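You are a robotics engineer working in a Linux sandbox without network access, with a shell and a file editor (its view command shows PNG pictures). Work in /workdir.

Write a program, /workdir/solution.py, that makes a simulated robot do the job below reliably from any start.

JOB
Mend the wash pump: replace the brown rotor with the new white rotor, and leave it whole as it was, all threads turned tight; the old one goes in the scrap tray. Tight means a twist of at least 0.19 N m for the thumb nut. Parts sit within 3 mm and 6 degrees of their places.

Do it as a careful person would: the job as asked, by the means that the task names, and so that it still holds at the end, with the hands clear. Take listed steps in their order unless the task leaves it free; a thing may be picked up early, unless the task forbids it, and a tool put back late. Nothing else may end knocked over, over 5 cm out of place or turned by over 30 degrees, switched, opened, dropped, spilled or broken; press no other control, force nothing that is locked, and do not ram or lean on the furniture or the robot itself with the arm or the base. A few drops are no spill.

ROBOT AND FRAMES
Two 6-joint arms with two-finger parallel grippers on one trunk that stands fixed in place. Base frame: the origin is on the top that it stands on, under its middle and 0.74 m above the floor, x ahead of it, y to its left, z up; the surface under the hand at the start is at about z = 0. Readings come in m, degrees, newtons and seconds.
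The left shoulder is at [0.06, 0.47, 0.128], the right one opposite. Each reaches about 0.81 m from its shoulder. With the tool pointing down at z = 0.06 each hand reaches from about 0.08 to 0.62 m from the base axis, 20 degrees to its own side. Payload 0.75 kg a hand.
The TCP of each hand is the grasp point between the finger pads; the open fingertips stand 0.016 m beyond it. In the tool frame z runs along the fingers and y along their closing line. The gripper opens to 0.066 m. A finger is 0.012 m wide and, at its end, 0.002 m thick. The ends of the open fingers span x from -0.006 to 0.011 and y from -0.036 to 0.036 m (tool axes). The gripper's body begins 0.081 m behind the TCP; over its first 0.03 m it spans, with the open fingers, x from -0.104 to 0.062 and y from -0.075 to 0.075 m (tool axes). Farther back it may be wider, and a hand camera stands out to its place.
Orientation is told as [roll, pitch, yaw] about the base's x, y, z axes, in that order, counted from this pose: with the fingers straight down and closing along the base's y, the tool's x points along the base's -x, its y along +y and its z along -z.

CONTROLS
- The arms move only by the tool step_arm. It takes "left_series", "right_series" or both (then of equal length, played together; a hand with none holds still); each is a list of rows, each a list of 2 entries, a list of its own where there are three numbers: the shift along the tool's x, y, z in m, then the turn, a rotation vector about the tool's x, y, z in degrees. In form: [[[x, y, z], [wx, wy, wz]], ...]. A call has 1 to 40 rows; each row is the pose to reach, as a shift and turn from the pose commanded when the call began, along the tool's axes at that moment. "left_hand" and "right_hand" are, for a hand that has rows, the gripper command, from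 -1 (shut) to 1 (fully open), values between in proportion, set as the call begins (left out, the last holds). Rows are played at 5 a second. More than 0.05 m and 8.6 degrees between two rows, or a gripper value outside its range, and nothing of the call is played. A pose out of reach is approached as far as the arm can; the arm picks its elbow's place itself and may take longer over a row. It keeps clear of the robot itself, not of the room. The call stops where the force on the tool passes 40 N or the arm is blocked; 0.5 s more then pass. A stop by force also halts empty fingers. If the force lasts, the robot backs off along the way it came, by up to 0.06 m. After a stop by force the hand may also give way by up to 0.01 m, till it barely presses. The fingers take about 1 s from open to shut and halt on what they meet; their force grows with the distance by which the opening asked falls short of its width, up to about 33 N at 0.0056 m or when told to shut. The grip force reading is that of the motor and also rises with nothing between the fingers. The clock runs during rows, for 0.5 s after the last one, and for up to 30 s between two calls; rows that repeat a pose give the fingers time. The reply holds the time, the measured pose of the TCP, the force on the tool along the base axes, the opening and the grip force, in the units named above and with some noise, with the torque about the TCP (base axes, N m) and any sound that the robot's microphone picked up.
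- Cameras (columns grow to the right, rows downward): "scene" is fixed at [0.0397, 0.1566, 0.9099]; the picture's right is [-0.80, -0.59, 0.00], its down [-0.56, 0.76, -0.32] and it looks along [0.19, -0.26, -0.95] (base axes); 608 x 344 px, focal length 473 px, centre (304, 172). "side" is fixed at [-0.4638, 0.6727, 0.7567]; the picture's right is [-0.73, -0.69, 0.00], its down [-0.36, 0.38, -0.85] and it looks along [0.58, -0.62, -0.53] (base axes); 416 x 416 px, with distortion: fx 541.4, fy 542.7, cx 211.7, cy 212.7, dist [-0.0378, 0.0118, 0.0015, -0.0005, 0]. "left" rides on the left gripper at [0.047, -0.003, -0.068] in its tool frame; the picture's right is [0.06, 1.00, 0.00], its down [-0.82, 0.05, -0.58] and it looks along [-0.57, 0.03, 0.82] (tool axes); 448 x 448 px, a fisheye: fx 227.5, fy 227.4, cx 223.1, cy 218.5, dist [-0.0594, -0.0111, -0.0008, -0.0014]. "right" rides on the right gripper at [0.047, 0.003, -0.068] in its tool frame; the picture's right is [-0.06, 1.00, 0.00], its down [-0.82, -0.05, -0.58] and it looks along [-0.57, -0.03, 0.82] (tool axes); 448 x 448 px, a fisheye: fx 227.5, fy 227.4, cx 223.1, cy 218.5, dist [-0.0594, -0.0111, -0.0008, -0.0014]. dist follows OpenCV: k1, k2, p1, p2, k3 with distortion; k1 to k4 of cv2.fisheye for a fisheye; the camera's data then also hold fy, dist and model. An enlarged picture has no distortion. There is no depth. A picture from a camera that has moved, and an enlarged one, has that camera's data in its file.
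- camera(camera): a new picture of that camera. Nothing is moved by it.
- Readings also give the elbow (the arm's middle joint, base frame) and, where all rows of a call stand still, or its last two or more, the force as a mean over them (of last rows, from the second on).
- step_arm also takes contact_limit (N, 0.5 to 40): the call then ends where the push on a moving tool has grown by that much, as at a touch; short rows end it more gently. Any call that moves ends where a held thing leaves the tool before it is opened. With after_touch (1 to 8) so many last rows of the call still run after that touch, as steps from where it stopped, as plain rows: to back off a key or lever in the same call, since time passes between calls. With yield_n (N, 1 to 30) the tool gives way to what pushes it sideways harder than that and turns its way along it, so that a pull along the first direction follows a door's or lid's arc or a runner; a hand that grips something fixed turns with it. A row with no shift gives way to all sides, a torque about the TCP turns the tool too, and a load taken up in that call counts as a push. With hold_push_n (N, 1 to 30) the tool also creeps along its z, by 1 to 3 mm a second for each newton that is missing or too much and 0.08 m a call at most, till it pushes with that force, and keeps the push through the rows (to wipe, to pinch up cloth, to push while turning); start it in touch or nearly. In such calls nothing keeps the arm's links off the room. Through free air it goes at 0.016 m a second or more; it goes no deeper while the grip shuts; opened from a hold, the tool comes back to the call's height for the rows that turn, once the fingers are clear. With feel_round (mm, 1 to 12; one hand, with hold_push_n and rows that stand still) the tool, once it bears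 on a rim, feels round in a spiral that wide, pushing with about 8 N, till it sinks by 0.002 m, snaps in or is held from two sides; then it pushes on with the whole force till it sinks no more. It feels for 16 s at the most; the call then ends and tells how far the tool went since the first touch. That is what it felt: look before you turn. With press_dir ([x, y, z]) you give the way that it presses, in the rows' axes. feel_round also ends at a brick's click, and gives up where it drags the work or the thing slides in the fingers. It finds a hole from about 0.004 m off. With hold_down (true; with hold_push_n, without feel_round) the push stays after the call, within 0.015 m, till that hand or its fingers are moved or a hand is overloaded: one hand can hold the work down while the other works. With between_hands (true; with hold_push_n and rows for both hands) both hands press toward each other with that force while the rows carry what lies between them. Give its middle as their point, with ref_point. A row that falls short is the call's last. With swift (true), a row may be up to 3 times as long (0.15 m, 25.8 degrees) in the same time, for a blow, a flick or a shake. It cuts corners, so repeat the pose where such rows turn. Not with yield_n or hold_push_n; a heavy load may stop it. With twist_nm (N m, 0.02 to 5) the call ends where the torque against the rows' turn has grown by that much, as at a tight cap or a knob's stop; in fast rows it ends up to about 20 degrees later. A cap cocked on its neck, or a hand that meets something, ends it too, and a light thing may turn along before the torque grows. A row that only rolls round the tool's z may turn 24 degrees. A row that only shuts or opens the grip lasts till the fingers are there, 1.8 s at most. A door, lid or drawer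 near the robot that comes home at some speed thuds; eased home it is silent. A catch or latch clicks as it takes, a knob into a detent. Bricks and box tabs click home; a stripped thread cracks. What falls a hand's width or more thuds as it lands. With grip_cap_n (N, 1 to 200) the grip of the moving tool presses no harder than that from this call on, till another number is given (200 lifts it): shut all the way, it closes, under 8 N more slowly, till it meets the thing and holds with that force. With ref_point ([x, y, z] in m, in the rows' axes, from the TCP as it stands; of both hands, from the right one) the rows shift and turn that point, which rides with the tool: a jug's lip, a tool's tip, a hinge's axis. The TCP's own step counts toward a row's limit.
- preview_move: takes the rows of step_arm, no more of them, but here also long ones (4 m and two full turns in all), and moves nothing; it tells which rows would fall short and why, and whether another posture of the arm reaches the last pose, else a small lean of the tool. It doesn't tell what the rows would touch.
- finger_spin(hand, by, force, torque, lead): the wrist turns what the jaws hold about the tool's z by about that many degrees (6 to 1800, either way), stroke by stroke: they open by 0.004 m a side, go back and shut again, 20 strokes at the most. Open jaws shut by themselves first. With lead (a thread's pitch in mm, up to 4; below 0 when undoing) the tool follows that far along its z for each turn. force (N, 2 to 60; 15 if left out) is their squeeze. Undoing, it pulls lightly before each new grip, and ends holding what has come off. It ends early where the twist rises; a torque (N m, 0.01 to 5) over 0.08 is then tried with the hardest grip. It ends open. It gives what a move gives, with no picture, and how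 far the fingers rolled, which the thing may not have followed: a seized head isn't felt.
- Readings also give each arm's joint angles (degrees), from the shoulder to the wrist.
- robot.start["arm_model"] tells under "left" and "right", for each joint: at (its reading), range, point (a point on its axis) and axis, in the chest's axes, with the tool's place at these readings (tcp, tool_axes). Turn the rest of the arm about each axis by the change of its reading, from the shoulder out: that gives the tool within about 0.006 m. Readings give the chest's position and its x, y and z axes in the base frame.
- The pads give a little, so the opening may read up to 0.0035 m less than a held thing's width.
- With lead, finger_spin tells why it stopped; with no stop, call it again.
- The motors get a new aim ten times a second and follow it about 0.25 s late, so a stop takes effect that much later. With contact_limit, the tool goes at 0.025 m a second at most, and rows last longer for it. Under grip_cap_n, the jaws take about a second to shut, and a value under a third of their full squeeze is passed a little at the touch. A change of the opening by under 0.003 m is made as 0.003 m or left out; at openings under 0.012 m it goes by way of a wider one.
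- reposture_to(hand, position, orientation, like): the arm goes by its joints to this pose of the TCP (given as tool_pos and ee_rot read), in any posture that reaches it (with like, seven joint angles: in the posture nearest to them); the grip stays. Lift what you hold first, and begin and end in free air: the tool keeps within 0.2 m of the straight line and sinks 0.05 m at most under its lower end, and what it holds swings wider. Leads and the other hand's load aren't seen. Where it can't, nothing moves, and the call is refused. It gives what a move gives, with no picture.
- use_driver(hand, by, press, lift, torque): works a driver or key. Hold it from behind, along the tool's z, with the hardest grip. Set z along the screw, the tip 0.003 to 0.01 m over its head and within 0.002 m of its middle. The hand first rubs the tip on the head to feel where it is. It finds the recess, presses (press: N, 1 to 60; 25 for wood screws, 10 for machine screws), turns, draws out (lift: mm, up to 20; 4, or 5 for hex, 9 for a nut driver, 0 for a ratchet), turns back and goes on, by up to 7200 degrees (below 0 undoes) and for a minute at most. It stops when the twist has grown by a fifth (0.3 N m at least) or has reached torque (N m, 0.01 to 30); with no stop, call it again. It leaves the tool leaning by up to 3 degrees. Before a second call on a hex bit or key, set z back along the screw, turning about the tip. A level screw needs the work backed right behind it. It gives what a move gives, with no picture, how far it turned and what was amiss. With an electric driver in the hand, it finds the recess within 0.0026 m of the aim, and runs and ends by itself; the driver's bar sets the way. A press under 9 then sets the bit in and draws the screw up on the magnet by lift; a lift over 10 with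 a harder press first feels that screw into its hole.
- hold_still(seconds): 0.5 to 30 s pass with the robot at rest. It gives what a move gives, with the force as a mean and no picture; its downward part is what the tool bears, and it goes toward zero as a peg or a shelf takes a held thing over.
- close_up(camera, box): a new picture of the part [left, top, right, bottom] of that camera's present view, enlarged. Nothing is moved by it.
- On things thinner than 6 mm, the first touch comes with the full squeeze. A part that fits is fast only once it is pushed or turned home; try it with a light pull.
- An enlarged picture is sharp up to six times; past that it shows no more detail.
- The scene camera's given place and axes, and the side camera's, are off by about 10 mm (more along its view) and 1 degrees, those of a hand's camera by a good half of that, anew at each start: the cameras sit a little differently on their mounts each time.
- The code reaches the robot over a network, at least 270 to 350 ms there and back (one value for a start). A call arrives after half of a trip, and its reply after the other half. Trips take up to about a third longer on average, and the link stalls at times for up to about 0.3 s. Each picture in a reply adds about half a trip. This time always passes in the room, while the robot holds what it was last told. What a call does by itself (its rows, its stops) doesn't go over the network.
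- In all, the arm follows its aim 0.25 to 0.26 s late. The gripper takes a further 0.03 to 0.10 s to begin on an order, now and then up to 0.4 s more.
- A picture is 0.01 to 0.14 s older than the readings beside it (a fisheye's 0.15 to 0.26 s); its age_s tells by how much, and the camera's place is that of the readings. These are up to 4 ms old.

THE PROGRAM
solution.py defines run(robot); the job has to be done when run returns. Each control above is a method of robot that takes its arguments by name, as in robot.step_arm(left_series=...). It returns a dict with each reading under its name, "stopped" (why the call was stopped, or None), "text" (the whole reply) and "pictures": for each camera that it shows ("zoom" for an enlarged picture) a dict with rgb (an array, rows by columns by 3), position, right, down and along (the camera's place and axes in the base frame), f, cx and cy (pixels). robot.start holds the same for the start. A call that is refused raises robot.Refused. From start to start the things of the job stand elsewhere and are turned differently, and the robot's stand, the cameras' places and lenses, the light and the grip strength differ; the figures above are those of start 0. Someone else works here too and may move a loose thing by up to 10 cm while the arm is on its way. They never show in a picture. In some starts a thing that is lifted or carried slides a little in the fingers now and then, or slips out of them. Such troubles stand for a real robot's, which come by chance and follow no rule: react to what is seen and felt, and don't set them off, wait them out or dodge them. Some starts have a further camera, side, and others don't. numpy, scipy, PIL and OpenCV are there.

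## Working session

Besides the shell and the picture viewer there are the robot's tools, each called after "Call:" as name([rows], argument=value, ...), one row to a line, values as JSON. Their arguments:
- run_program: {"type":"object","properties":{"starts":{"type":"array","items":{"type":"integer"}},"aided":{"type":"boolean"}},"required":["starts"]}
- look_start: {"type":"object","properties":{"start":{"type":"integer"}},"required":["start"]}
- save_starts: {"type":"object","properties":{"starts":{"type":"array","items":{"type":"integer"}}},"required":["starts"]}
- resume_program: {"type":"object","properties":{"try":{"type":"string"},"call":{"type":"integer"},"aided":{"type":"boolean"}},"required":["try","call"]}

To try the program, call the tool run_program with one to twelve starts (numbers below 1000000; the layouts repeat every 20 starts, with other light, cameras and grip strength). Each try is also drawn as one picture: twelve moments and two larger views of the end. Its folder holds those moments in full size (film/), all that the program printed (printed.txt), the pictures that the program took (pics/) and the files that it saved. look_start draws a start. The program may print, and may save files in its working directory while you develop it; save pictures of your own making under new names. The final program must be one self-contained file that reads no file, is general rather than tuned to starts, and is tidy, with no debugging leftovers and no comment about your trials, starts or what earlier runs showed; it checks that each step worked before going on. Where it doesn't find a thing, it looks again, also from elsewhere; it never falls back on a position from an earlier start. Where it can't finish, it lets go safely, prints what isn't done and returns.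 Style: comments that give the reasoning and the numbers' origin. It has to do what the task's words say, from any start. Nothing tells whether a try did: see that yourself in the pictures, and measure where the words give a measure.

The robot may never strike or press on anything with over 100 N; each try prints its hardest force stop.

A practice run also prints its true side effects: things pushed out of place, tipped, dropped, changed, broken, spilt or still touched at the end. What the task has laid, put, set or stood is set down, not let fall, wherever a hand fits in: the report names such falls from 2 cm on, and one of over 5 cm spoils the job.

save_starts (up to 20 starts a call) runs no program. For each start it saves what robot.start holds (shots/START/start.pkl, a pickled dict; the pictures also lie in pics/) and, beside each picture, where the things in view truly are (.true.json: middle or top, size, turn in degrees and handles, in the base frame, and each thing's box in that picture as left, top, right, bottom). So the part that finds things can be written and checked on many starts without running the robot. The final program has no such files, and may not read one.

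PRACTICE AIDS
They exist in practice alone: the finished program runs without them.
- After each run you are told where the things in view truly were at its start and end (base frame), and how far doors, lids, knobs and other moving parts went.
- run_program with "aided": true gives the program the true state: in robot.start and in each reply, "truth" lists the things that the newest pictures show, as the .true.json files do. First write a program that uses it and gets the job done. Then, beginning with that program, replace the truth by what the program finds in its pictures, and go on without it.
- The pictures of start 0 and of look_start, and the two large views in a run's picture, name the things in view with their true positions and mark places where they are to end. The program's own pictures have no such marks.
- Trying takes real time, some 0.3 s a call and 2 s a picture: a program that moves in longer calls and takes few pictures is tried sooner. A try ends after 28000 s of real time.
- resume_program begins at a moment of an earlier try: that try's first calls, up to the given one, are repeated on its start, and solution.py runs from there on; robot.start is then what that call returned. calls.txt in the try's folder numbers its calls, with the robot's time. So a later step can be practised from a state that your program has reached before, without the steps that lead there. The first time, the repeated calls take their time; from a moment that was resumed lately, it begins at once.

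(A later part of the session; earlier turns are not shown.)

View /workdir/runs/027_start109/film.png

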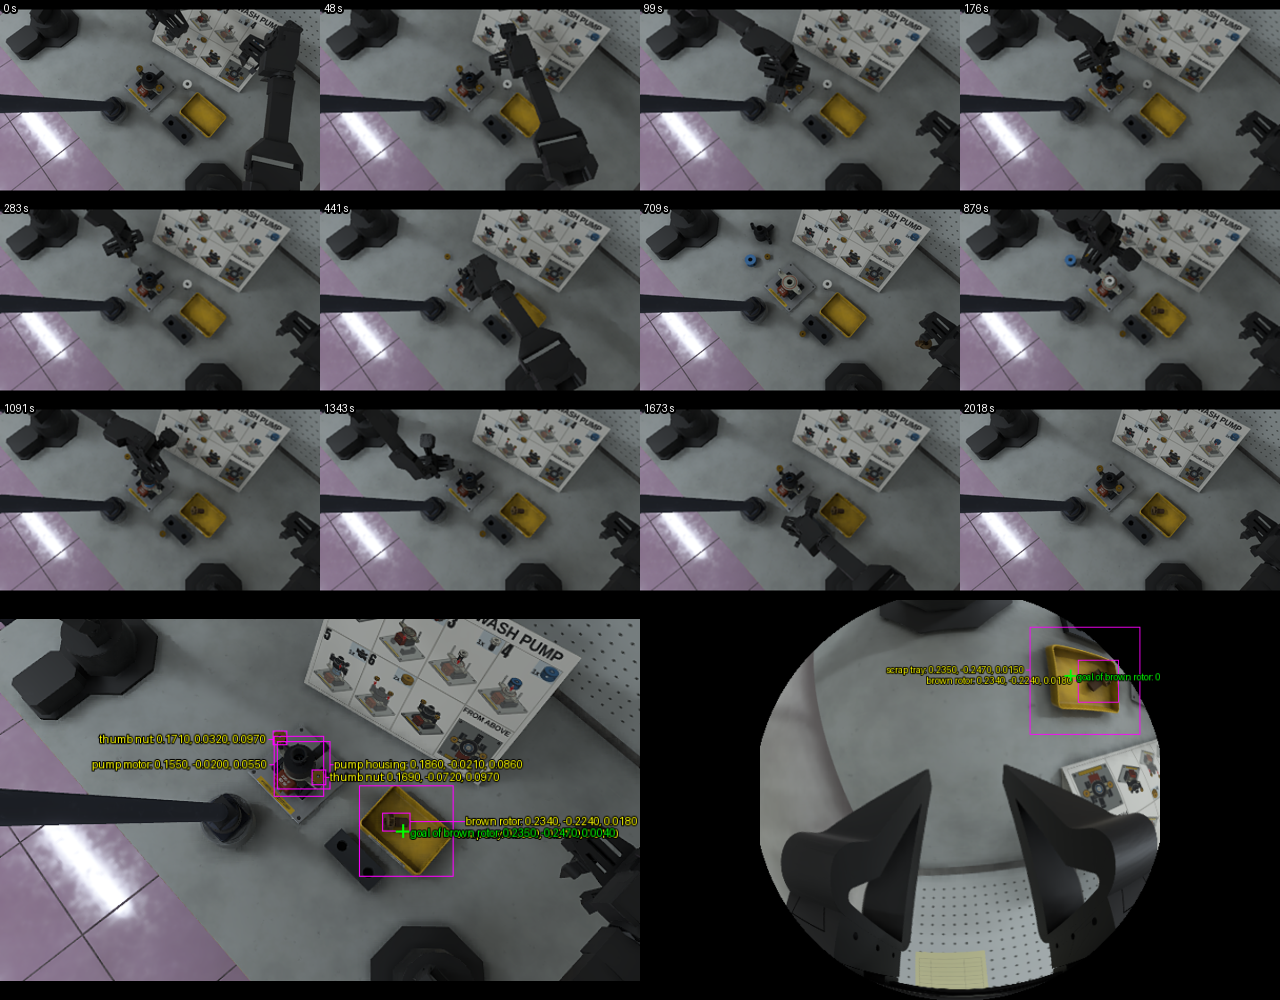

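View /workdir/runs/027_start111/film.png

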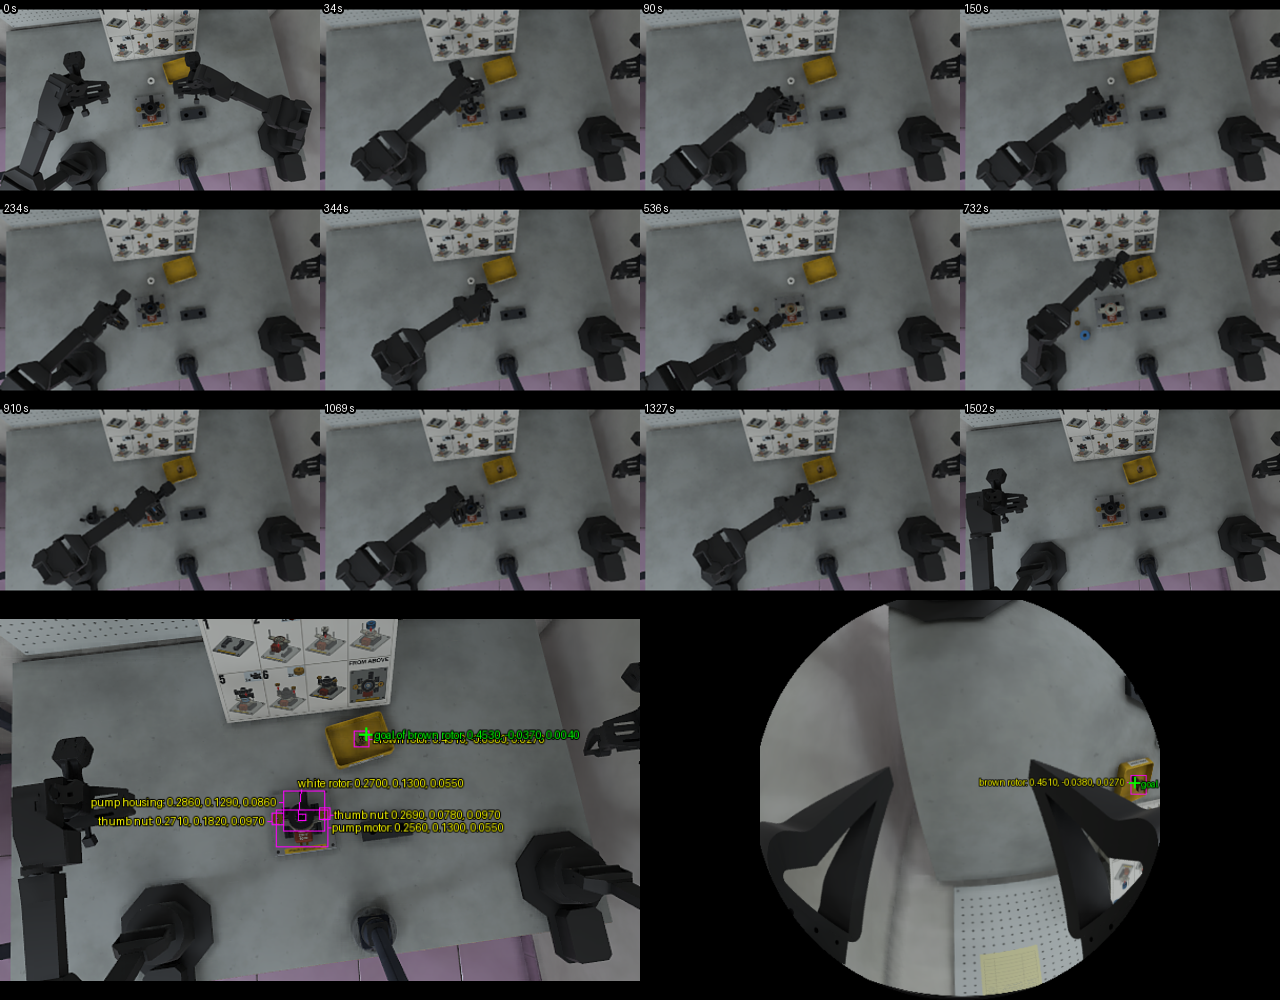

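```bash
cd /workdir; cat src/10_geometry.py src/50_bench.py
```

```text
"""Mend the wash pump: change the brown rotor for the white one.

The pump is a stack on a fixed plate: motor, rotor, diffuser ring, housing, and two thumb nuts on the motor's
studs. As its leaflet tells, nuts, housing and ring come off and are stood on bare bench, the brown rotor goes
in the scrap tray, and the white rotor, ring, housing and nuts go back on.

The parts fit with little play, while the arms' readings are off by millimetres and degrees. So every pose is
measured by fitting a part's outline to an enlarged picture from the hand's camera, and the plate, which
cannot move, serves as the frame for all of them. Each step ends with a look at what it has done. A part that is
not where it should be is sought, picked up however it lies, and stood upright before the step is tried again.
"""

from contextlib import suppress
from functools import partial
from itertools import product

import cv2
import numpy as np
from scipy.spatial.transform import Rotation

# ---------------------------------------------------------------------------
# Frames. Lengths are in mm and angles in degrees; a pose is a 4 x 4 matrix.
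# ---------------------------------------------------------------------------

UP = np.array([0.0, 0.0, 1.0])
FINGERS_DOWN = np.diag([-1.0, 1.0, -1.0])   # the tool's axes at roll = pitch = yaw = 0


def turn(vector):
    return cv2.Rodrigues(np.radians(np.array(vector, float)))[0]


def turn_vector(matrix):
    return Rotation.from_matrix(matrix[:3, :3]).as_rotvec(degrees=True)


def pose(place=(0, 0, 0), axes=np.eye(3)):
    matrix = np.eye(4)
    matrix[:3, :3], matrix[:3, 3] = axes, place
    return matrix


def inverse(matrix):
    return pose(-matrix[:3, :3].T @ matrix[:3, 3], matrix[:3, :3].T)


def carry(matrix, points):
    return np.asarray(points, float) @ matrix[:3, :3].T + matrix[:3, 3]


def nudge(six):
    """The pose for a shift and a rotation vector."""
    return pose(six[:3], turn(six[3:]))


def six_of(matrix):
    return np.r_[matrix[:3, 3], turn_vector(matrix)]


def gap(target, actual):
    """The shift and the turn, in the outer frame's axes, that lead from one pose to another."""
    return np.r_[target[:3, 3] - actual[:3, 3], turn_vector(target[:3, :3] @ actual[:3, :3].T)]


def bridged(matrix, six):
    return pose(matrix[:3, 3] + six[:3], turn(six[3:]) @ matrix[:3, :3])


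def pointing_down(place, yaw=0.0):
    return pose(place, turn([0, 0, yaw]) @ FINGERS_DOWN)


def shifted(matrix, by):
    return pose(matrix[:3, 3] + by, matrix[:3, :3])


def upright(place, yaw=0.0):
    return pose(place, turn([0, 0, yaw]))


def yaw_of(matrix):
    """The yaw of a part or of a tool that points down; both have y level."""
    return np.degrees(np.arctan2(-matrix[0, 1], matrix[1, 1]))


def tilt_of(matrix):
    """How far a part's axis is from upright; 180 less the slant of a tool."""
    return np.degrees(np.arccos(np.clip(matrix[2, 2], -1, 1)))


def unit(vectors):
    vectors = np.asarray(vectors, float)
    return vectors / (np.linalg.norm(vectors, axis=-1, keepdims=True) + 1e-12)


def length(vector):
    return float(np.linalg.norm(vector))


def swing(start, end):
    """The shortest rotation that takes one direction to another."""
    axis = np.cross(start, end)
    return turn(unit(axis) * np.degrees(np.arctan2(length(axis), np.dot(start, end))))



# ---------------------------------------------------------------------------
# What stands where on the bench.
# ---------------------------------------------------------------------------

# The bench is mapped in cells, over all that the arms reach.
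CELL = 4.0
CORNER = np.array([-200.0, -560.0])
GRID = np.dstack([*np.meshgrid(CORNER[0] + CELL * np.arange(230), CORNER[1] + CELL * np.arange(281), indexing="ij"),
                  np.zeros((230, 281))])


def disc(radius):
    size = int(np.ceil(radius / CELL))
    return (np.hypot(*np.mgrid[-size:size + 1, -size:size + 1]) <= radius / CELL).astype(np.uint8)


def despeckled(plan):
    return cv2.morphologyEx(plan.astype(np.uint8), cv2.MORPH_OPEN, np.ones((2, 2), np.uint8))


def mean_within(image, radius):
    return cv2.filter2D(image, -1, disc(radius) / np.float32(disc(radius).sum()))


def plan_of(picture, tint, height):
    """Where a colour lies, as a plan of the bench, for things at a height or a plan of heights."""
    values, seen = picture.read(picture.tint(tint), GRID + np.multiply.outer(height, UP))
    return values * seen


def find_pump(picture):
    """The plate's pose from its colours alone: the red coil with the long yellow label beside it.

    Each mark is a colour, points in the plate's frame, and whether they have that colour or must not have it.
    """
    marks = [("yellow", [(-67, y, 8) for y in np.arange(-46, 47, 4.0)], 1),
             ("yellow", [(-67, y, 8) for y in (-66, -60, 60, 66)] + [(-86, y, 0) for y in (-40, -20, 0, 20, 40)], -1),
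             ("red", [(x, y, 42) for x in (-48, -42, -36) for y in (-17, -13, 13, 17)], 1),   # beside its lettering
             ("red", [(x, y, 42) for x in (-58, -42) for y in (-27, 27)] + [(-62, 0, 42)], -1)]
    places = GRID[mean_within(plan_of(picture, "red", 42), 20) > 0.1] * (1, 1, 0)
    if not len(places):
        return None
    places = places[np.argsort(np.hypot(places[:, 0] - 250, places[:, 1]))[:1500]]   # those best in reach
    tints, coil = {name: picture.tint(name) for name in ("yellow", "red")}, np.array([-42.0, 0, 0])
    yaws = np.arange(-180, 180, 3.0)
    scores = np.ones((len(yaws), len(places)))
    for row, yaw in zip(scores, yaws):
        for name, points, sign in marks:
            values, seen = picture.read(tints[name], places[:, None] + (points - coil) @ turn([0, 0, yaw]).T)
            row *= (values * seen).mean(1) if sign > 0 else 1 - (values * seen).mean(1)
    if scores.max() < 0.35:
        return None
    first = np.unravel_index(np.argmax(scores), scores.shape)
    turned = (yaws - yaws[first[0]] + 180) % 360 - 180
    near = (np.abs(turned)[:, None] < 15) & (np.linalg.norm(places - places[first[1]], axis=1) < 15)
    rows, columns = np.nonzero(near & (scores > 0.85 * scores.max()))   # the peak is flat, so take its middle
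    return upright(places[columns].mean(0), yaws[first[0]] + turned[rows].mean()) @ pose(-coil)


def find_tray(picture):
    """The middle of the tray's floor, if all of it shows: the tray is the one large yellow thing, 150 x 110 mm."""
    yellow = cv2.morphologyEx((plan_of(picture, "yellow", 25) > 0.5).astype(np.uint8), cv2.MORPH_CLOSE, disc(10))
    for contour in cv2.findContours(yellow, cv2.RETR_EXTERNAL, cv2.CHAIN_APPROX_SIMPLE)[0]:
        (column, row), sides, _ = cv2.minAreaRect(contour)
        filled = cv2.contourArea(contour) > 0.8 * np.prod(sides)
        if filled and np.abs(CELL * (np.sort(sides) + 1) - (110, 150)).max() < 20:
            return np.r_[CORNER + CELL * np.array([row, column]), 4.0]
    return None


def find_leaflet(picture):
    """The leaflet's pose, from the bright paper along its foot and its sides. It faces the robot."""
    slope = np.array([np.sin(np.radians(27)), 0, np.cos(np.radians(27))])
    rim = np.array([(0, y, 0) for y in np.arange(-200, 201, 20)]
                   + [up * slope + (0, y, 0) for up in np.arange(15, 200, 30) for y in (-210, 210)])
    inward = np.array([slope if point[2] == 0 else (0, -np.sign(point[1]), 0) for point in rim])
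    light = np.log(cv2.GaussianBlur(picture.mixes[..., LIGHT], (0, 0), 1.0) + 0.05)
    places = GRID[115:205, 80:222].reshape(-1, 3)
    best, most = None, 0.3
    for yaw in np.arange(-30, 30.1, 1.5):
        (paper, seen), (bench, _) = (picture.read(light, places[:, None] + (rim + step * inward) @ turn([0, 0, yaw]).T)
                                     for step in (6, -6))
        scores = np.where(seen, np.clip((paper - bench) / 0.2, -1, 1), 0).mean(1)
        if scores.max() > most:
            best, most = upright(places[np.argmax(scores)], yaw), scores.max()
    return best


def spots_like(picture, part, tops):
    """Places where a patch of a part's colour and size lies on the bench or the pump, the likeliest first."""
    heights, radius = tops + part.heart, part.solids[0][4]
    plan = plan_of(picture, part.tints[0], heights)
    inner = mean_within(cv2.morphologyEx(plan, cv2.MORPH_CLOSE, disc(radius / 2)), 0.8 * radius)
    ring = np.rint(circle((0, 0, 0), (part.span + 14) / CELL, 1, count=12)[:, :2]).astype(int)
    ground = np.max([plan_of(picture, "grey", heights), plan_of(picture, "yellow", heights), tops > 0], 0)
    ground = mean_within(ground * (1 - plan), 5)
    scores = cv2.GaussianBlur(inner * np.mean([np.roll(ground, step, (0, 1)) for step in ring], 0) ** 2, (0, 0), 1.0)
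    peaks = (scores == cv2.dilate(scores, disc(2 * radius))) & (scores > 0.08) & (inner > 0.2)
    spots = GRID[peaks] + np.outer(heights[peaks], UP)
    far = 0 if part.lost_at is None else np.linalg.norm((spots - part.lost_at)[:, :2], axis=1)
    return spots[np.argsort(-scores[peaks] / (1 + (far / 200) ** 2))]   # a fallen part is likelier to be near


def likely_poses(picture, part, spot, supports):
    """The few distinct poses whose silhouettes best cover a part's colours in an enlarged picture.

    The part is tried in every attitude, along the ray to the spot, resting at each height of supports.
    """
    size, reach = picture.size // 4, 14
    colours = np.dstack([cv2.resize(picture.tint(name), size, interpolation=cv2.INTER_AREA) for name in part.tints])
    clear = picture.clear(picture.rays(4 * np.dstack(np.meshgrid(*map(np.arange, size))) + 1.5))
    target = np.pad((2 * colours - 1) * clear[..., None], [(reach, reach)] * 2 + [(0, 0)])
    inks = np.resize(np.eye(len(part.tints)), (len(part.solids), len(part.tints))).tolist()
    skin, eye, camera = part.skin() - part.heart * UP, picture.pose[:3, 3], inverse(picture.pose)
    trials = []
    for axes in part.attitudes():
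        for height in supports - (skin @ axes[2]).min():
            trial = camera @ pose(eye + (spot - eye) * (height - eye[2]) / (spot - eye)[2], axes)
            rims, shape = carry(trial, skin).reshape(len(inks), -1, 3), np.zeros_like(colours)
            for k in np.argsort(-np.linalg.norm(rims.mean(1), axis=1)):   # the nearest solid is drawn last
                hull = cv2.convexHull(np.int32(4 * (picture.pixels(rims[k]) - 1.5)))
                cv2.fillConvexPoly(shape, hull, inks[k], shift=4)
            _, score, _, shift = cv2.minMaxLoc(cv2.matchTemplate(target, shape, cv2.TM_CCORR))
            trials.append((score, trial, 4.0 * (np.array(shift) - reach)))
    poses = []
    for _, trial, shift in sorted(trials, key=lambda trial: -trial[0]):
        place = length(trial[:3, 3]) * picture.rays(picture.pixels(trial[:3, 3]) + shift)
        poses.append(picture.pose @ pose(place, trial[:3, :3]) @ pose(-part.heart * UP))
    # Silhouettes say little about tilt, so the best of each way to rest on a flat top are always given.
    groups = [poses] + [[guess for guess in poses if abs(tilt_of(guess) - tilt) < 1] for tilt in part.rests]
    return [guesses[k] for guesses in groups for k in part.distinct(guesses, 5)]


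class Bench:
    """The things whose shapes are known, and a map of whatever else is in the way."""

    def __init__(self, things):
        self.things = things
        self.bare, self.clutter = np.zeros((2, *GRID.shape[:2]), bool)
        self.heights = np.zeros(GRID.shape[:2])

    def known(self, ignore=()):
        return [thing for thing in self.things if thing.pose is not None and thing not in ignore]

    def hides(self, points, eye, ignore=(), margin=1.0):
        covered = np.zeros(len(points), bool)
        for thing in self.known(ignore):
            local = carry(inverse(thing.pose), np.vstack([eye, points]))
            solids = [(*spine, radius + margin, low, high) for *spine, radius, low, high in thing.solids]
            covered |= hidden(local[1:], local[0], solids)
        return covered

    def tops(self, ignore):
        """A plan of the heights of the things on which a part could come to lie."""
        tops = np.zeros(GRID.shape[:2], np.float32)
        for thing in self.known(ignore):
            near = np.linalg.norm(GRID - thing.pose[:3, 3] * (1, 1, 0), axis=-1) < thing.span
            for height in range(6, 120, 4):
                inside = distances(carry(inverse(thing.pose), GRID[near] + height * UP), thing.solids) < 0
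                tops[near] = np.maximum(tops[near], inside * (height + 2))
        return tops

    def survey(self, picture):
        """Map what a wide picture shows within some 50 degrees of straight down."""
        eye = picture.pose[:3, 3]
        sharp, soft = (cv2.GaussianBlur(picture.mixes[..., LIGHT], (0, 0), blur) for blur in (0.8, 2.5))
        plain, seen = picture.read(picture.tint("grey") * (np.abs(sharp - soft) < 0.06), GRID)
        seen &= np.linalg.norm(GRID - eye, axis=-1) < 1.6 * eye[2]
        shown = ~self.hides(GRID[seen], eye, margin=5)
        self.bare[seen], self.clutter[seen] = shown & (plain[seen] > 0.5), shown & (plain[seen] <= 0.5)
        # The tray and the block, the only other things about, are 30 mm high. Small patches are shadows.
        _, patches, sizes, _ = cv2.connectedComponentsWithStats(despeckled(self.clutter))
        self.heights = 30.0 * (patches > 0) * (sizes[patches, cv2.CC_STAT_AREA] * CELL ** 2 > 600)

    def room(self, arm, tool, width, ignore=(), load=None):
        """The least gap between a hand, with its forearm and the points of its load, and everything else.

        Only the fingers' shape is known exactly, so the camera and the body count as 8 larger.
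        """
        local = hand_points(width)
        points, pads = carry(tool, local), np.where(local[:, 2] < -55, 8.0, 0.0)
        wrist = carry(tool, (0, 0, -170))
        forearm = np.linspace(wrist, np.r_[arm.shoulder[:2], wrist[2]], 40)[:24]
        points, pads = np.vstack([points, forearm]), np.r_[pads, np.full(len(forearm), 55.0)]
        if load is not None:
            points, pads = np.vstack([points, carry(tool, load)]), np.r_[pads, np.zeros(len(load))]
        cells = np.clip(np.rint((points[:, :2] - CORNER) / CELL).astype(int), 0, np.array(GRID.shape[:2]) - 1)
        gaps = points[:, 2] - self.heights[cells[:, 0], cells[:, 1]]
        for thing in self.known(ignore):
            near = np.linalg.norm(points[:, :2] - thing.pose[:2, 3], axis=1) < thing.span + 80
            if near.any():
                gaps[near] = np.minimum(gaps[near], distances(carry(inverse(thing.pose), points[near]), thing.solids))
        return (gaps - pads).min()

    def free_places(self, part, near, margin):
        """Places of bare bench with a margin round a part, the nearest first. The map's clutter includes shadows."""
        free = CELL * cv2.distanceTransform(1 - despeckled(~self.bare), cv2.DIST_L2, 3)
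        places = GRID[::4, ::4][free[::4, ::4] > part.span + 0.4 * margin]
        for thing in self.known([part]):
            places = places[distances(carry(inverse(thing.pose), places + 5 * UP), thing.solids) > part.span + margin]
        return places[np.argsort(np.linalg.norm(places[:, :2] - near[:2], axis=1))]
```

```bash
cd /workdir; cat src/40_arm.py
```

```text
# ---------------------------------------------------------------------------
# The arms.
# ---------------------------------------------------------------------------

class Trouble(Exception):
    """A step has not worked."""


class Slip(Trouble):
    """A part has left the fingers. That comes by chance, so it is no reason to give up."""


TROUBLES = (Trouble, ValueError, cv2.error)   # a fit that breaks down on an odd picture is worth another try too


class Link:
    """The robot's calls, with the newest readings kept."""

    def __init__(self, robot):
        self.robot, self.readings = robot, robot.start

    def call(self, name, **arguments):
        try:
            reply = getattr(self.robot, name)(**arguments)
        except self.robot.Refused as refusal:
            raise Trouble(f"the robot has refused a call: {refusal}") from None
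        if "left_tool_pos" in reply:
            self.readings = reply
        return reply


class Chain:
    """The arm as its motors report it. The third of the seven joints is a dummy."""

    JOINTS = [0, 1, 3, 4, 5, 6]

    def __init__(self, start, side):
        model, chest = start["arm_model"][side], 1000 * np.array(start["chest position"])
        self.at = np.array(model["at"])[self.JOINTS]
        self.range = np.array(model["range"])[self.JOINTS]
        self.points = 1000 * np.array(model["point"])[self.JOINTS] + chest
        self.axes = unit(np.array(model["axis"])[self.JOINTS])
        self.home = pose(1000 * np.array(model["tcp"]) + chest, turn(turn_vector(np.array(model["tool_axes"]).T)))

    def solve(self, angles):
        """The tool's pose, and its shift and turn per degree of each joint."""
        link, points, axes = np.eye(4), [], []
        for point, axis, angle in zip(self.points, self.axes, angles - self.at):
            points.append(carry(link, point))
            axes.append(link[:3, :3] @ axis)
            spin = turn(axis * angle)
            link = link @ pose(point - spin @ point, spin)
        tool = link @ self.home
        return tool, np.vstack([np.radians(np.cross(axes, tool[:3, 3] - np.array(points))).T, np.array(axes).T])

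    def angles_for(self, target, angles, tool_at=None):
        """Joint angles near the given ones that bring the tool to target, and the miss that is left."""
        for _ in range(30):
            tool, slopes = self.solve(angles)
            miss = gap(target, tool_at(angles) if tool_at else tool)
            if length(miss) < 0.003:
                break
            step = np.linalg.solve(slopes.T @ slopes + 0.002 * np.eye(6), slopes.T @ miss)
            angles = np.clip(angles + step * min(1, 25 / np.abs(step).max()), *self.range.T)
        return angles, length(miss)


# How far each joint's command can change before friction lets it move (degrees).
DEAD_BAND = np.array([0.45, 0.8, -0.85, 0.25, 0.35, 0.4])
# A shake that dies away from twice the dead band leaves each joint in its middle.
WIGGLE = np.linspace(2.0, 0.55, 22) * (-1) ** np.arange(22)

# What is not known of an arm at first, one standard deviation: six joint offsets,
# the sag at shoulder and elbow, where it stands, how its camera sits about the
# fingertips, and a last trim that holds only near the newest picture.
DOUBTS = np.array([2.5, 0.6, 0.6, 3, 2, 2.5, 0.4, 0.3, 25, 25, 1.5,
                   0.3, 0.3, 0.4, 0.4, 0.4, 0.15, 0.5, 0.5, 0.5, 0.12, 0.12, 0.12])
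TRIM = slice(17, 23)


class Arm:
    """One arm. Its poses are true ones, in the frame that the pump's plate fixes.

    The motors' readings are off by millimetres and degrees, but smoothly so. A
    Kalman filter learns the errors from each picture of the plate, and between
    pictures the corrected readings are good to a few tenths of a millimetre.
    """

    def __init__(self, link, side):
        self.link, self.side = link, side
        self.chain = Chain(link.robot.start, side)
        first = link.robot.start["pictures"][side]
        self.grey = bench_grey(first["rgb"])
        self.lens = Picture(first, self.grey)
        self.told_mount = inverse(self.reported()) @ self.lens.told
        self.finger_mount = self.told_mount
        self.errors, self.covariance = np.zeros(len(DOUBTS)), np.diag(DOUBTS ** 2)
        self.aim = self.reported()   # the commanded pose, from which rows are counted
        self.droop = np.zeros(6)     # what to add to the joints' command so that they arrive
        self.drag = []               # the wrist's torque readings after turning freely: its own friction
        self.held, self.held_width = None, 0.0
        self.learnt = False

    # --- readings ---

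    def reading(self, name):
        return self.link.readings[f"{self.side}_{name}"]

    def reported(self):
        axes = Rotation.from_euler("xyz", self.reading("ee_rot"), degrees=True).as_matrix()
        return pose(1000 * np.array(self.reading("tool_pos")), axes @ FINGERS_DOWN)

    def angles(self, reported=None):
        rounded = np.array(self.reading("joint angles"))[Chain.JOINTS]
        return self.chain.angles_for(self.reported() if reported is None else reported, rounded)[0]

    @property
    def width(self):
        return 1000 * self.reading("width")

    @property
    def has_lost(self):
        """Whether the fingers have shut farther than a part that only turns in them would let them."""
        return self.held is not None and self.width < self.held_width - 7

    @property
    def tool(self):
        return self.tool_at(self.angles())

    @property
    def shoulder(self):
        return self.chain.points[1] + self.errors[8:11]

    # --- the true arm ---

    def tool_at(self, angles, errors=None):
        """The tool's true pose at joint readings."""
        errors = self.errors if errors is None else errors
        levers = self.chain.solve(angles)[1][2, 1:3] / 6   # about 1 at the usual reach
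        tool = self.chain.solve(angles + errors[:6] + np.r_[0, errors[6:8] * levers, 0, 0, 0])[0]
        return bridged(shifted(tool, errors[8:11]), errors[TRIM])

    def mount(self, errors=None):
        """The camera's pose in the tool's frame."""
        errors = self.errors if errors is None else errors
        return pose((0, 0, TIP)) @ nudge(errors[11:17]) @ pose((0, 0, -TIP)) @ self.finger_mount

    def outward(self, place):
        """The bearing of a place from the shoulder: at that yaw the wrist is in the middle of its range."""
        return np.degrees(np.arctan2(place[1] - self.shoulder[1], place[0] - self.shoulder[0]))

    def wound(self, tool):
        """A tool's yaw, counted so that it never jumps within the wrist's range."""
        middle = self.outward(tool[:3, 3])
        return (yaw_of(swing(tool[:3, 2], -UP) @ tool[:3, :3]) - middle + 180) % 360 - 180 + middle

    def angles_for(self, target):
        """Joint angles for a true pose."""
        swung = self.outward(target[:3, 3]) - self.outward(self.chain.home[:3, 3])
        seed = self.chain.at.copy()
        seed[0] += swung / self.chain.axes[0, 2]
        seed[5] += (self.wound(target) - yaw_of(self.chain.home) - swung) / np.sign(self.chain.axes[5, 2])
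        angles, miss = self.chain.angles_for(target, seed, self.tool_at)
        if miss > 0.1:
            raise Trouble(f"a place is out of the {self.side} arm's reach")
        return angles

    def reaches(self, target):
        """Whether a pose can be taken with elbow and wrist well bent and every joint off its stops.

        By the arm's model the wrist lies 200 behind the TCP and gets 606 from the shoulder at most.
        """
        wrist = length(carry(target, (0, 0, -200)) - self.shoulder)
        if not 220 < wrist < 592 or abs(self.wound(target) - self.outward(target[:3, 3])) > 158:
            return False
        try:
            angles = self.angles_for(target)
        except Trouble:
            return False
        return angles[4] > 15 and np.abs(angles[:, None] - self.chain.range).min() > 6

    def learn(self, picture, plate, fit):
        """Update the errors from a fit of the plate, whose pose is known."""
        self.errors[TRIM] = 0
        self.covariance[TRIM, :] = self.covariance[:, TRIM] = 0
        self.covariance[TRIM, TRIM] = np.diag(DOUBTS[TRIM] ** 2)

        def miss(errors):
            camera = self.tool_at(picture.angles, errors) @ self.mount(errors)
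            return six_of(inverse(fit.view) @ inverse(camera) @ plate.pose)

        noise = 2 * fit.covariance + np.diag([0.05, 0.05, 0.1, 0.03, 0.03, 0.03]) ** 2
        errors = self.errors
        for _ in range(3):
            now = miss(errors)
            slopes = np.stack([(miss(errors + 0.01 * e) - now) / 0.01 for e in np.eye(len(errors))], 1)
            gain = self.covariance @ slopes.T @ np.linalg.inv(slopes @ self.covariance @ slopes.T + noise)
            errors = self.errors - gain @ (now + slopes @ (self.errors - errors))
        self.errors, self.covariance = errors, self.covariance - gain @ slopes @ self.covariance
        self.learnt = True

    # --- the hand's camera ---

    def picture(self, points=None):
        """The whole fisheye view, or an enlargement that just holds the points."""
        if points is None:
            data = self.link.call("camera", camera=self.side)["pictures"][self.side]
            self.grey = bench_grey(data["rgb"])
        else:
            box = self.box_for(carry(inverse(self.tool @ self.mount()), points))
            data = self.link.call("close_up", camera=self.side, box=box)["pictures"]["zoom"]
        picture = Picture(data, self.grey)
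        picture.angles = self.angles(picture.told @ inverse(self.told_mount))
        picture.pose, picture.hand = self.tool_at(picture.angles) @ self.mount(), (self.mount(), self.width)
        return picture

    def box_for(self, points):
        """The fisheye box whose undistorted enlargement spans points in the camera's frame."""
        flat = np.clip(points[:, :2] / np.maximum(points[:, 2:], 1), -1.45, 1.45)
        middle, half = (flat.max(0) + flat.min(0)) / 2, max(np.ptp(flat, axis=0).max() / 2, 0.16)
        wanted = np.clip([middle - half, middle + half], -1.45, 1.45)
        box = self.lens.pixels(np.c_[wanted, [1, 1]])
        for _ in range(15):
            rim = np.stack(np.meshgrid(*np.linspace(*box, 5).T), -1).reshape(-1, 2)
            rays = self.lens.rays(rim)
            flat = rays[:, :2] / rays[:, 2:]
            spanned = np.array([flat.min(0), flat.max(0)])
            box += 0.5 * self.lens.focal * (np.arctan(wanted) - np.arctan(spanned))
        box[1] = np.maximum(box[1], box[0] + 20)
        return [int(v) for v in np.clip(np.rint(box), 0, self.lens.size).ravel()]

    # --- moves ---

    def send(self, rows, **options):
        """Play rows of shift and turn, 5 a second. Tells why the call was stopped, if it was."""
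        series = [[(row[:3] / 1000).tolist(), row[3:].tolist()] for row in rows]
        reply = self.link.call("step_arm", **{f"{self.side}_series": series}, **options)
        self.aim = self.aim @ nudge(rows[-1])
        if reply["stopped"]:
            self.aim = self.reported()
        elif "out of reach" in reply["text"]:   # then the robot's command has stayed behind as well
            self.aim = self.chain.solve(self.angles() + self.droop)[0]
        if self.held:
            self.held.pose = self.tool @ self.held.grip
        return reply["stopped"]

    def play(self, commands):
        """Send commanded poses as rows. Any stop is a trouble."""
        stopped = self.send([six_of(inverse(self.aim) @ command) for command in commands])
        if self.has_lost:
            raise Slip(f"the {self.held.name} has slipped out of the fingers")
        if stopped:
            raise Trouble(f"the {self.side} arm was stopped: {stopped}")

    def between(self, start, end, share):
        """A pose on the straight way; yaw and lean are blended apart, so that the wrist stays in its range."""
        leans = np.array([turn_vector(swing(-UP, tool[:3, 2])) for tool in (start, end)])
        weights = np.array([1 - share, share])
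        level = pointing_down(weights @ [start[:3, 3], end[:3, 3]], weights @ [self.wound(start), self.wound(end)])
        return bridged(level, np.r_[0, 0, 0, weights @ leans])

    def move(self, *targets, speed=130.0, spin=38.0):
        """Go through true poses in straight lines, to within the friction's few millimetres.

        The speeds are per second, and keep a row well under its limits of 50 mm and 8.6 degrees.
        """
        commands, last = [], self.aim
        for target in targets:
            end = self.chain.solve(self.angles_for(target) + self.droop)[0]
            tenths = [self.between(last, end, share) for share in np.linspace(0, 1, 11)]
            steps = map(gap, tenths[1:], tenths)
            seconds = 10 * max(max(length(step[:3]) / speed, length(step[3:]) / spin) for step in steps)
            count = int(5 * seconds) + 1
            commands += [self.between(last, end, share) for share in np.arange(1, count + 1) / count] + [end]
            last = end
        for first in range(0, len(commands), 20):   # 20 rows turn by less than half a turn
            self.play(commands[first:first + 20])
        if length(gap(last, self.reported())[:3]) > 40:
            raise Trouble(f"the {self.side} arm has not got where it was sent")

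    def shake_to(self, target):
        """Go to a near pose with a dying shake, which undoes the joints' friction. Tells what each joint lacks."""
        angles = self.angles_for(target)
        start = self.chain.angles_for(self.aim, self.angles())[0]
        end = angles + self.droop
        shares = np.minimum(1, np.arange(1, len(WIGGLE) + 2) / 8)
        commands = [self.chain.solve(start + share * (end - start) + shake * DEAD_BAND)[0]
                    for share, shake in zip(shares, np.r_[WIGGLE, 0])]
        self.play(commands)
        return angles - self.angles()

    def glide(self, target, speed=20.0):
        """A short straight move with the friction made up for: good to about a millimetre sideways."""
        angles = self.angles_for(target)
        start, end = self.chain.angles_for(self.aim, self.angles())[0], angles + self.droop
        way = length(self.chain.solve(end)[0][:3, 3] - self.aim[:3, 3])
        count = int(np.clip(2 * np.ceil(2.5 * way / speed), 4, 38))
        lead = 0.45 * np.abs(DEAD_BAND) * np.clip((end - start) / 0.15, -1, 1)
        path = [start + (end - start) * (k + 1) / count + lead + 0.7 * (-1) ** k * DEAD_BAND for k in range(count)]
        self.play([self.chain.solve(joints)[0] for joints in path + [end]])

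    def settle(self, target, within=0.8, height=2.0, point=(0, 0, TIP)):
        """Bring a point of the tool to its place in free air, learning the droop on the way."""
        if length(gap(target, self.tool)) > 15:
            self.move(target)
        for attempt in range(7):
            self.droop += (0.7 if attempt == 0 else 0.45) * self.shake_to(target)
            miss = carry(target, point) - carry(self.tool, point)
            if length(miss[:2]) < within * (1 + 0.1 * attempt) and abs(miss[2]) < height * (1 + 0.1 * attempt):
                break

    def jaws(self, width):
        """The argument that sets the opening; 0 shuts the fingers on what they meet, with about 33 N."""
        return {f"{self.side}_hand": float(np.clip(width / 33 - 1, -1, 1))}

    def fingers(self, width):
        """Set the opening and give the fingers their second. The gripper makes no change of under 3."""
        if width == 0 or abs(width - self.width) > 3:
            self.send(np.zeros((6, 6)), **self.jaws(width))

    def roll(self, by, pace, width=None, rise=0.0, **options):
        """Turn the wrist alone, counterclockwise from above, by pace degrees a row; first set the fingers if asked."""
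        shares = np.linspace(0, 1, int(np.ceil(abs(by) / pace)) + 1)[1:]
        if width is not None:
            shares, options = np.r_[np.zeros(4), shares], {**options, **self.jaws(width)}
        return self.send([share * np.array([0, 0, -rise, 0, 0, -by]) for share in shares], **options)
```

```bash
cd /workdir; cat src/60_job.py
```

```text
# ---------------------------------------------------------------------------
# Looking and moving about.
# ---------------------------------------------------------------------------

SPINS = [0] + [sign * spin for spin in range(15, 181, 15) for sign in (1, -1)][:-1]
LEANS = (0, 12, 24, -12, 35, -24)
SLANT = 47   # any farther from upright, and the hand's camera or body meets the bench
ROOM = 4.0   # the gap that is enough for a careful move; a quick one keeps four times that


def raised(tool, by):
    return shifted(tool, by * UP)


def box_about(place, half):
    return np.asarray(place) + half * np.array([[x, y, 0] for x in (-1, 1) for y in (-1, 1)])


class Crew:
    """Both arms and what they know of the bench. One arm works while the other waits at its side."""

    def __init__(self, robot):
        self.link = Link(robot)
        self.left, self.right = Arm(self.link, "left"), Arm(self.link, "right")
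        self.plate, self.motor = Plate("plate"), Motor("motor")
        self.mast, self.leaflet = Mast("mast", np.eye(4)), Leaflet("leaflet")
        self.bench = Bench([self.plate, self.motor, self.mast, self.leaflet])
        self.working = None

    # --- moving ---

    def room(self, arm, tool, width=None, ignore=(), loaded=True):
        """The hand's least gap at a pose. A lost part may lie on any low thing, so then high poses count as better."""
        width, load = width or arm.width, carry(arm.held.grip, arm.held.skin()) if arm.held and loaded else None
        room = self.bench.room(arm, tool, width, [arm.held, *ignore], load)
        for part in self.bench.things:
            if part.pose is None and part.lost_at is not None:
                lower = raised(tool, -max(60, 1.5 * part.height))
                room = min(room, max(-2, self.bench.room(arm, lower, width, [arm.held, self.mast, self.leaflet], load)))
        return room

    def choose(self, arm, tools, width=None, ignore=(), lift=0.0, enough=ROOM):
        """The first of some poses that is in reach and has room, or else the roomiest; and its room.

        With lift, the pose must be in reach that much higher too, and have room to back out and to go on rising.
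        """
        best, most = None, -np.inf
        for tool in tools:
            ways_out = [raised(tool, up) for up in (lift / 2, lift, lift + 70)]
            ways_out += [tool @ pose((0, 0, -back)) for back in (25, 70)]
            room = np.inf
            for tried in [tool] + (ways_out if lift else []):
                room = min(room, self.room(arm, tried, width, ignore, loaded=False))
                if room <= most + 0.5:
                    break
            else:
                if arm.reaches(tool) and (not lift or arm.reaches(raised(tool, lift))):
                    best, most = tool, room
                    if room >= enough:
                        break
        return best, most

    def tightest(self, arm, route):
        """The least room along a route. Going straight up or down, as onto a part, is not judged."""
        least = np.inf
        for start, end in zip(route, route[1:]):
            way, turned = gap(end, start)[:3], abs(arm.wound(end) - arm.wound(start))
            if length(way[:2]) > 2 or turned > 2 or length(start[:3, 2] - end[:3, 2]) > 0.05:
                shares = np.linspace(0, 1, 2 + int(max(length(way) / 12, turned / 8)))
                least = min(least, *(self.room(arm, arm.between(start, end, share)) for share in shares))
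        return least

    def way_up(self, arm, tool, height, nearer, unwound):
        """A route from a pose up to a height and nearer the shoulder. Under the mast, it goes sideways first."""
        def above(height, nearer=0, unwound=False):
            place, axes = np.r_[tool[:2, 3], max(height, tool[2, 3])], tool[:3, :3]
            if unwound:
                axes = swing(-UP, tool[:3, 2]) @ pointing_down(place, arm.outward(place))[:3, :3]
            inward = unit((arm.shoulder - place) * (1, 1, 0))
            tools = (pose(place + step * inward, axes) for step in range(nearer, 300, 20))
            return next(filter(arm.reaches, tools), None)

        middles = [[above(min(height, 130)), above(height)]]   # at 130 the fingertips are over the studs
        middles += [[above(low), above(low, nearer)] for low in (130, 0) if nearer]
        top = above(height, nearer, unwound)
        routes = [[corner for corner in (tool, *middle, top) if corner is not None] for middle in middles]
        return max(routes, key=partial(self.tightest, arm)) if nearer else routes[0]

    def travel(self, arm, target):
        """Go up, across and down, no higher than needed; round the mast, nearer the shoulder and unwound."""
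        start, best, most = arm.tool, None, -np.inf
        wanted = min(4 * ROOM, max(ROOM, min(self.room(arm, raised(tool, 60)) for tool in (start, target)) - 2))
        for detour, extra in product(((0, False), (0, True), (60, True), (140, True)), (0, 25, 50, 80, 120, 170)):
            height = max(start[2, 3], target[2, 3]) + extra
            out, back = (self.way_up(arm, tool, height, *detour) for tool in (start, target))
            room = self.tightest(arm, out + back[::-1])
            if room > most + 1:
                best, most = out + back[::-1], room
            if room >= wanted:
                break
        if most < -ROOM:
            raise Trouble(f"the {arm.side} arm has no clear way")
        corners = [start]
        for tool, after in zip(best[1:], best[2:]):
            if length(gap(tool, corners[-1])) + length(gap(after, tool)) > length(gap(after, corners[-1])) + 1:
                corners.append(tool)
        arm.move(*corners[1:], target)

    def rest_pose(self, arm):
        """Straight ahead of the shoulder, out of the other arm's way and the fixed camera's view."""
        return pointing_down((arm.shoulder[0] + 240, arm.shoulder[1], 240))

    def use(self, arm):
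        """Make an arm the working one."""
        if self.working not in (None, arm):
            self.travel(self.working, self.rest_pose(self.working))
        self.working = arm
        if not arm.learnt:
            self.calibrate(arm)
        return arm

    def look_at(self, arm, place, height=150.0, aside=35.0, spin=0):
        """Bring the camera over a place: a little short of it, so that the sides of things show too."""
        def tools(distance):
            for lean in LEANS:
                for offset in SPINS[:13] if lean else SPINS:
                    ahead = turn([0, 0, arm.outward(place) + spin + offset])
                    axes = ahead @ turn([0, -lean, 0]) @ FINGERS_DOWN
                    eye = place + ahead @ turn([0, -lean, 0]) @ (-aside, 0, distance)
                    yield pose(eye - axes @ arm.mount()[:3, 3], axes)

        for extra in (0, 35, 70, 110):
            tool, room = self.choose(arm, tools(height + extra), enough=4 * ROOM)
            if room >= 0:
                break
        else:
            raise Trouble(f"the {arm.side} hand cannot get over a place to look at it")
        if not arm.held:
            arm.fingers(66)
        self.travel(arm, tool)

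    # --- looking ---

    def fit(self, arm, picture, thing, guess, slack, reach=0, depths=(0,)):
        """Fit a thing's outline, less what the fingers and the other things hide of it."""
        def outline(view):
            eye = inverse(view)[:3, 3]
            rows = thing.outline(eye)
            rows = rows[~behind_fingers(carry(arm.mount() @ view, np.vstack([eye, rows[:, :3]])), arm.width)]
            in_room = carry(guess, np.vstack([eye, rows[:, :3]]))
            return rows[~self.bench.hides(in_room[1:], in_room[0], [thing, self.plate], 0.5)]

        fit = best_fit(picture, outline, inverse(picture.pose) @ guess, slack, reach, depths, thing.rough)
        fit.pose = picture.pose @ thing.refined(picture, fit.view)
        return fit

    def sight(self, arm, thing, slack, reach=25, depths=(0,)):
        """Look closely at a thing where it should be, and note where it is. Tells whether it is there."""
        picture = arm.picture(carry(thing.pose, thing.skin(5)))
        fit = self.fit(arm, picture, thing, thing.pose, slack, reach, depths)
        if fit.share < 0.5 or fit.count < 15:
            return False
        thing.pose = fit.pose
        return True

    def see_plate(self, arm, guess=None):
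        """Correct the arm's idea of its pose by the plate. Tells whether the plate was seen well."""
        guess = self.plate.pose if guess is None else guess
        picture = arm.picture(carry(guess, box_about((0, 0, 8), 78)))
        fit = self.fit(arm, picture, self.plate, guess, [15, 15, 15, 4, 4, 4], 60, (0, -10, 10, -20, 20))
        if fit.share < 0.6 or fit.count < 50:
            return False
        arm.learn(picture, self.plate, fit)
        return True

    def see_pump(self, arm):
        """Correct the arm by the plate, then see where the motor has moved within its play."""
        self.see_plate(arm)
        self.sight(arm, self.motor, [0.7, 0.7, 0.1, 0.05, 0.05, 0.8], 0)

    def survey(self, arm):
        picture = arm.picture()
        self.bench.survey(picture)
        return picture

    def scene_pictures(self):
        """The fixed camera's whole view, then an enlargement of the bench between the arms."""
        data = self.link.call("camera", camera="scene")["pictures"]["scene"]
        grey = bench_grey(data["rgb"])
        whole = Picture(data, grey)
        if self.leaflet.pose is None:
            self.leaflet.pose = find_leaflet(whole)
        yield whole
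        corners = whole.pixels(carry(inverse(whole.pose), box_about((220, 50, 0), 200)))
        box = np.clip([corners.min(0), corners.max(0)], 0, whole.size).astype(int).ravel().tolist()
        yield Picture(self.link.call("close_up", camera="scene", box=box)["pictures"]["zoom"], grey)

    def nearer_arm(self, place):
        return min((self.left, self.right), key=lambda arm: length(arm.shoulder - place))

    def overlook(self, arm, place):
        """A wide picture from on high, taken as near a place as the arm gets with ease."""
        away = (place - arm.shoulder) * (1, 1, 0)
        self.look_at(arm, arm.shoulder * (1, 1, 0) + unit(away) * np.clip(length(away), 220, 510), 330, 0)
        return self.survey(arm)

    def wide_pictures(self):
        """Ever more views of the bench: the working hand's, the fixed camera's, then both hands' from on high."""
        if self.working:
            yield self.survey(self.working)
            self.travel(self.working, self.rest_pose(self.working))
        yield from self.scene_pictures()
        for x, y in ((250, 200), (250, -200), (280, 20), (80, 230), (80, -230), (350, 400)):   # each shows some 500
            place = np.array([x, y, 0])
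            arm = self.nearer_arm(place)
            if self.plate.pose is not None:
                self.use(arm)
            elif self.working:
                self.travel(self.working, self.rest_pose(self.working))
            self.working = arm
            yield self.overlook(arm, place)

    def set_up(self):
        """Move the arms out of the fixed camera's view and find the pump, which fixes the frame."""
        for arm in (self.left, self.right):
            arm.fingers(66)
            arm.move(shifted(self.rest_pose(arm), max(0.0, arm.tool[2, 3] - 240) * UP), self.rest_pose(arm))
        for picture in self.wide_pictures():
            self.plate.pose = self.motor.pose = find_pump(picture)
            if self.plate.pose is not None:
                return
        raise Trouble("the pump is nowhere to be seen")

    def calibrate(self, arm):
        """Find where the camera sits on the hand, then learn the arm's errors from views of the plate."""
        for turned in (0, 60, -60, 120):
            self.travel(arm, self.rest_pose(arm) @ upright((0, 0, 0), turned))
            picture = arm.picture(carry(arm.tool, [(x, y, TIP - 5) for x in (-15, 20) for y in (-50, 50)]))
            fit = best_fit(picture, lambda view: finger_outline(arm.width), inverse(arm.told_mount),
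                           [8, 8, 8, 0.5, 0.5, 0.5], 60, (0, -8, 8, -16, 16))
            if fit.share > 0.75:
                arm.finger_mount = inverse(fit.view)
                break
        else:
            raise Trouble(f"the {arm.side} camera does not show the fingers")
        views = 0   # four that differ in height and spin tell the errors apart; the last two are spares
        for view in ((290, 40, 0), (230, 110, 0), (240, 10, 70), (240, 10, -70), (300, 80, 40), (200, 40, 0)):
            if views < 4:
                self.look_at(arm, self.plate.pose[:3, 3], *view)
                views += self.see_plate(arm, None if arm.learnt else find_pump(arm.picture()))
                if arm.learnt:
                    self.survey(arm)
        if views < 2:
            raise Trouble(f"the {arm.side} camera does not show the pump's plate")
        self.mast.pose = pose(np.mean([each.errors[8:11] for each in (self.left, self.right) if each.learnt], axis=0))
```

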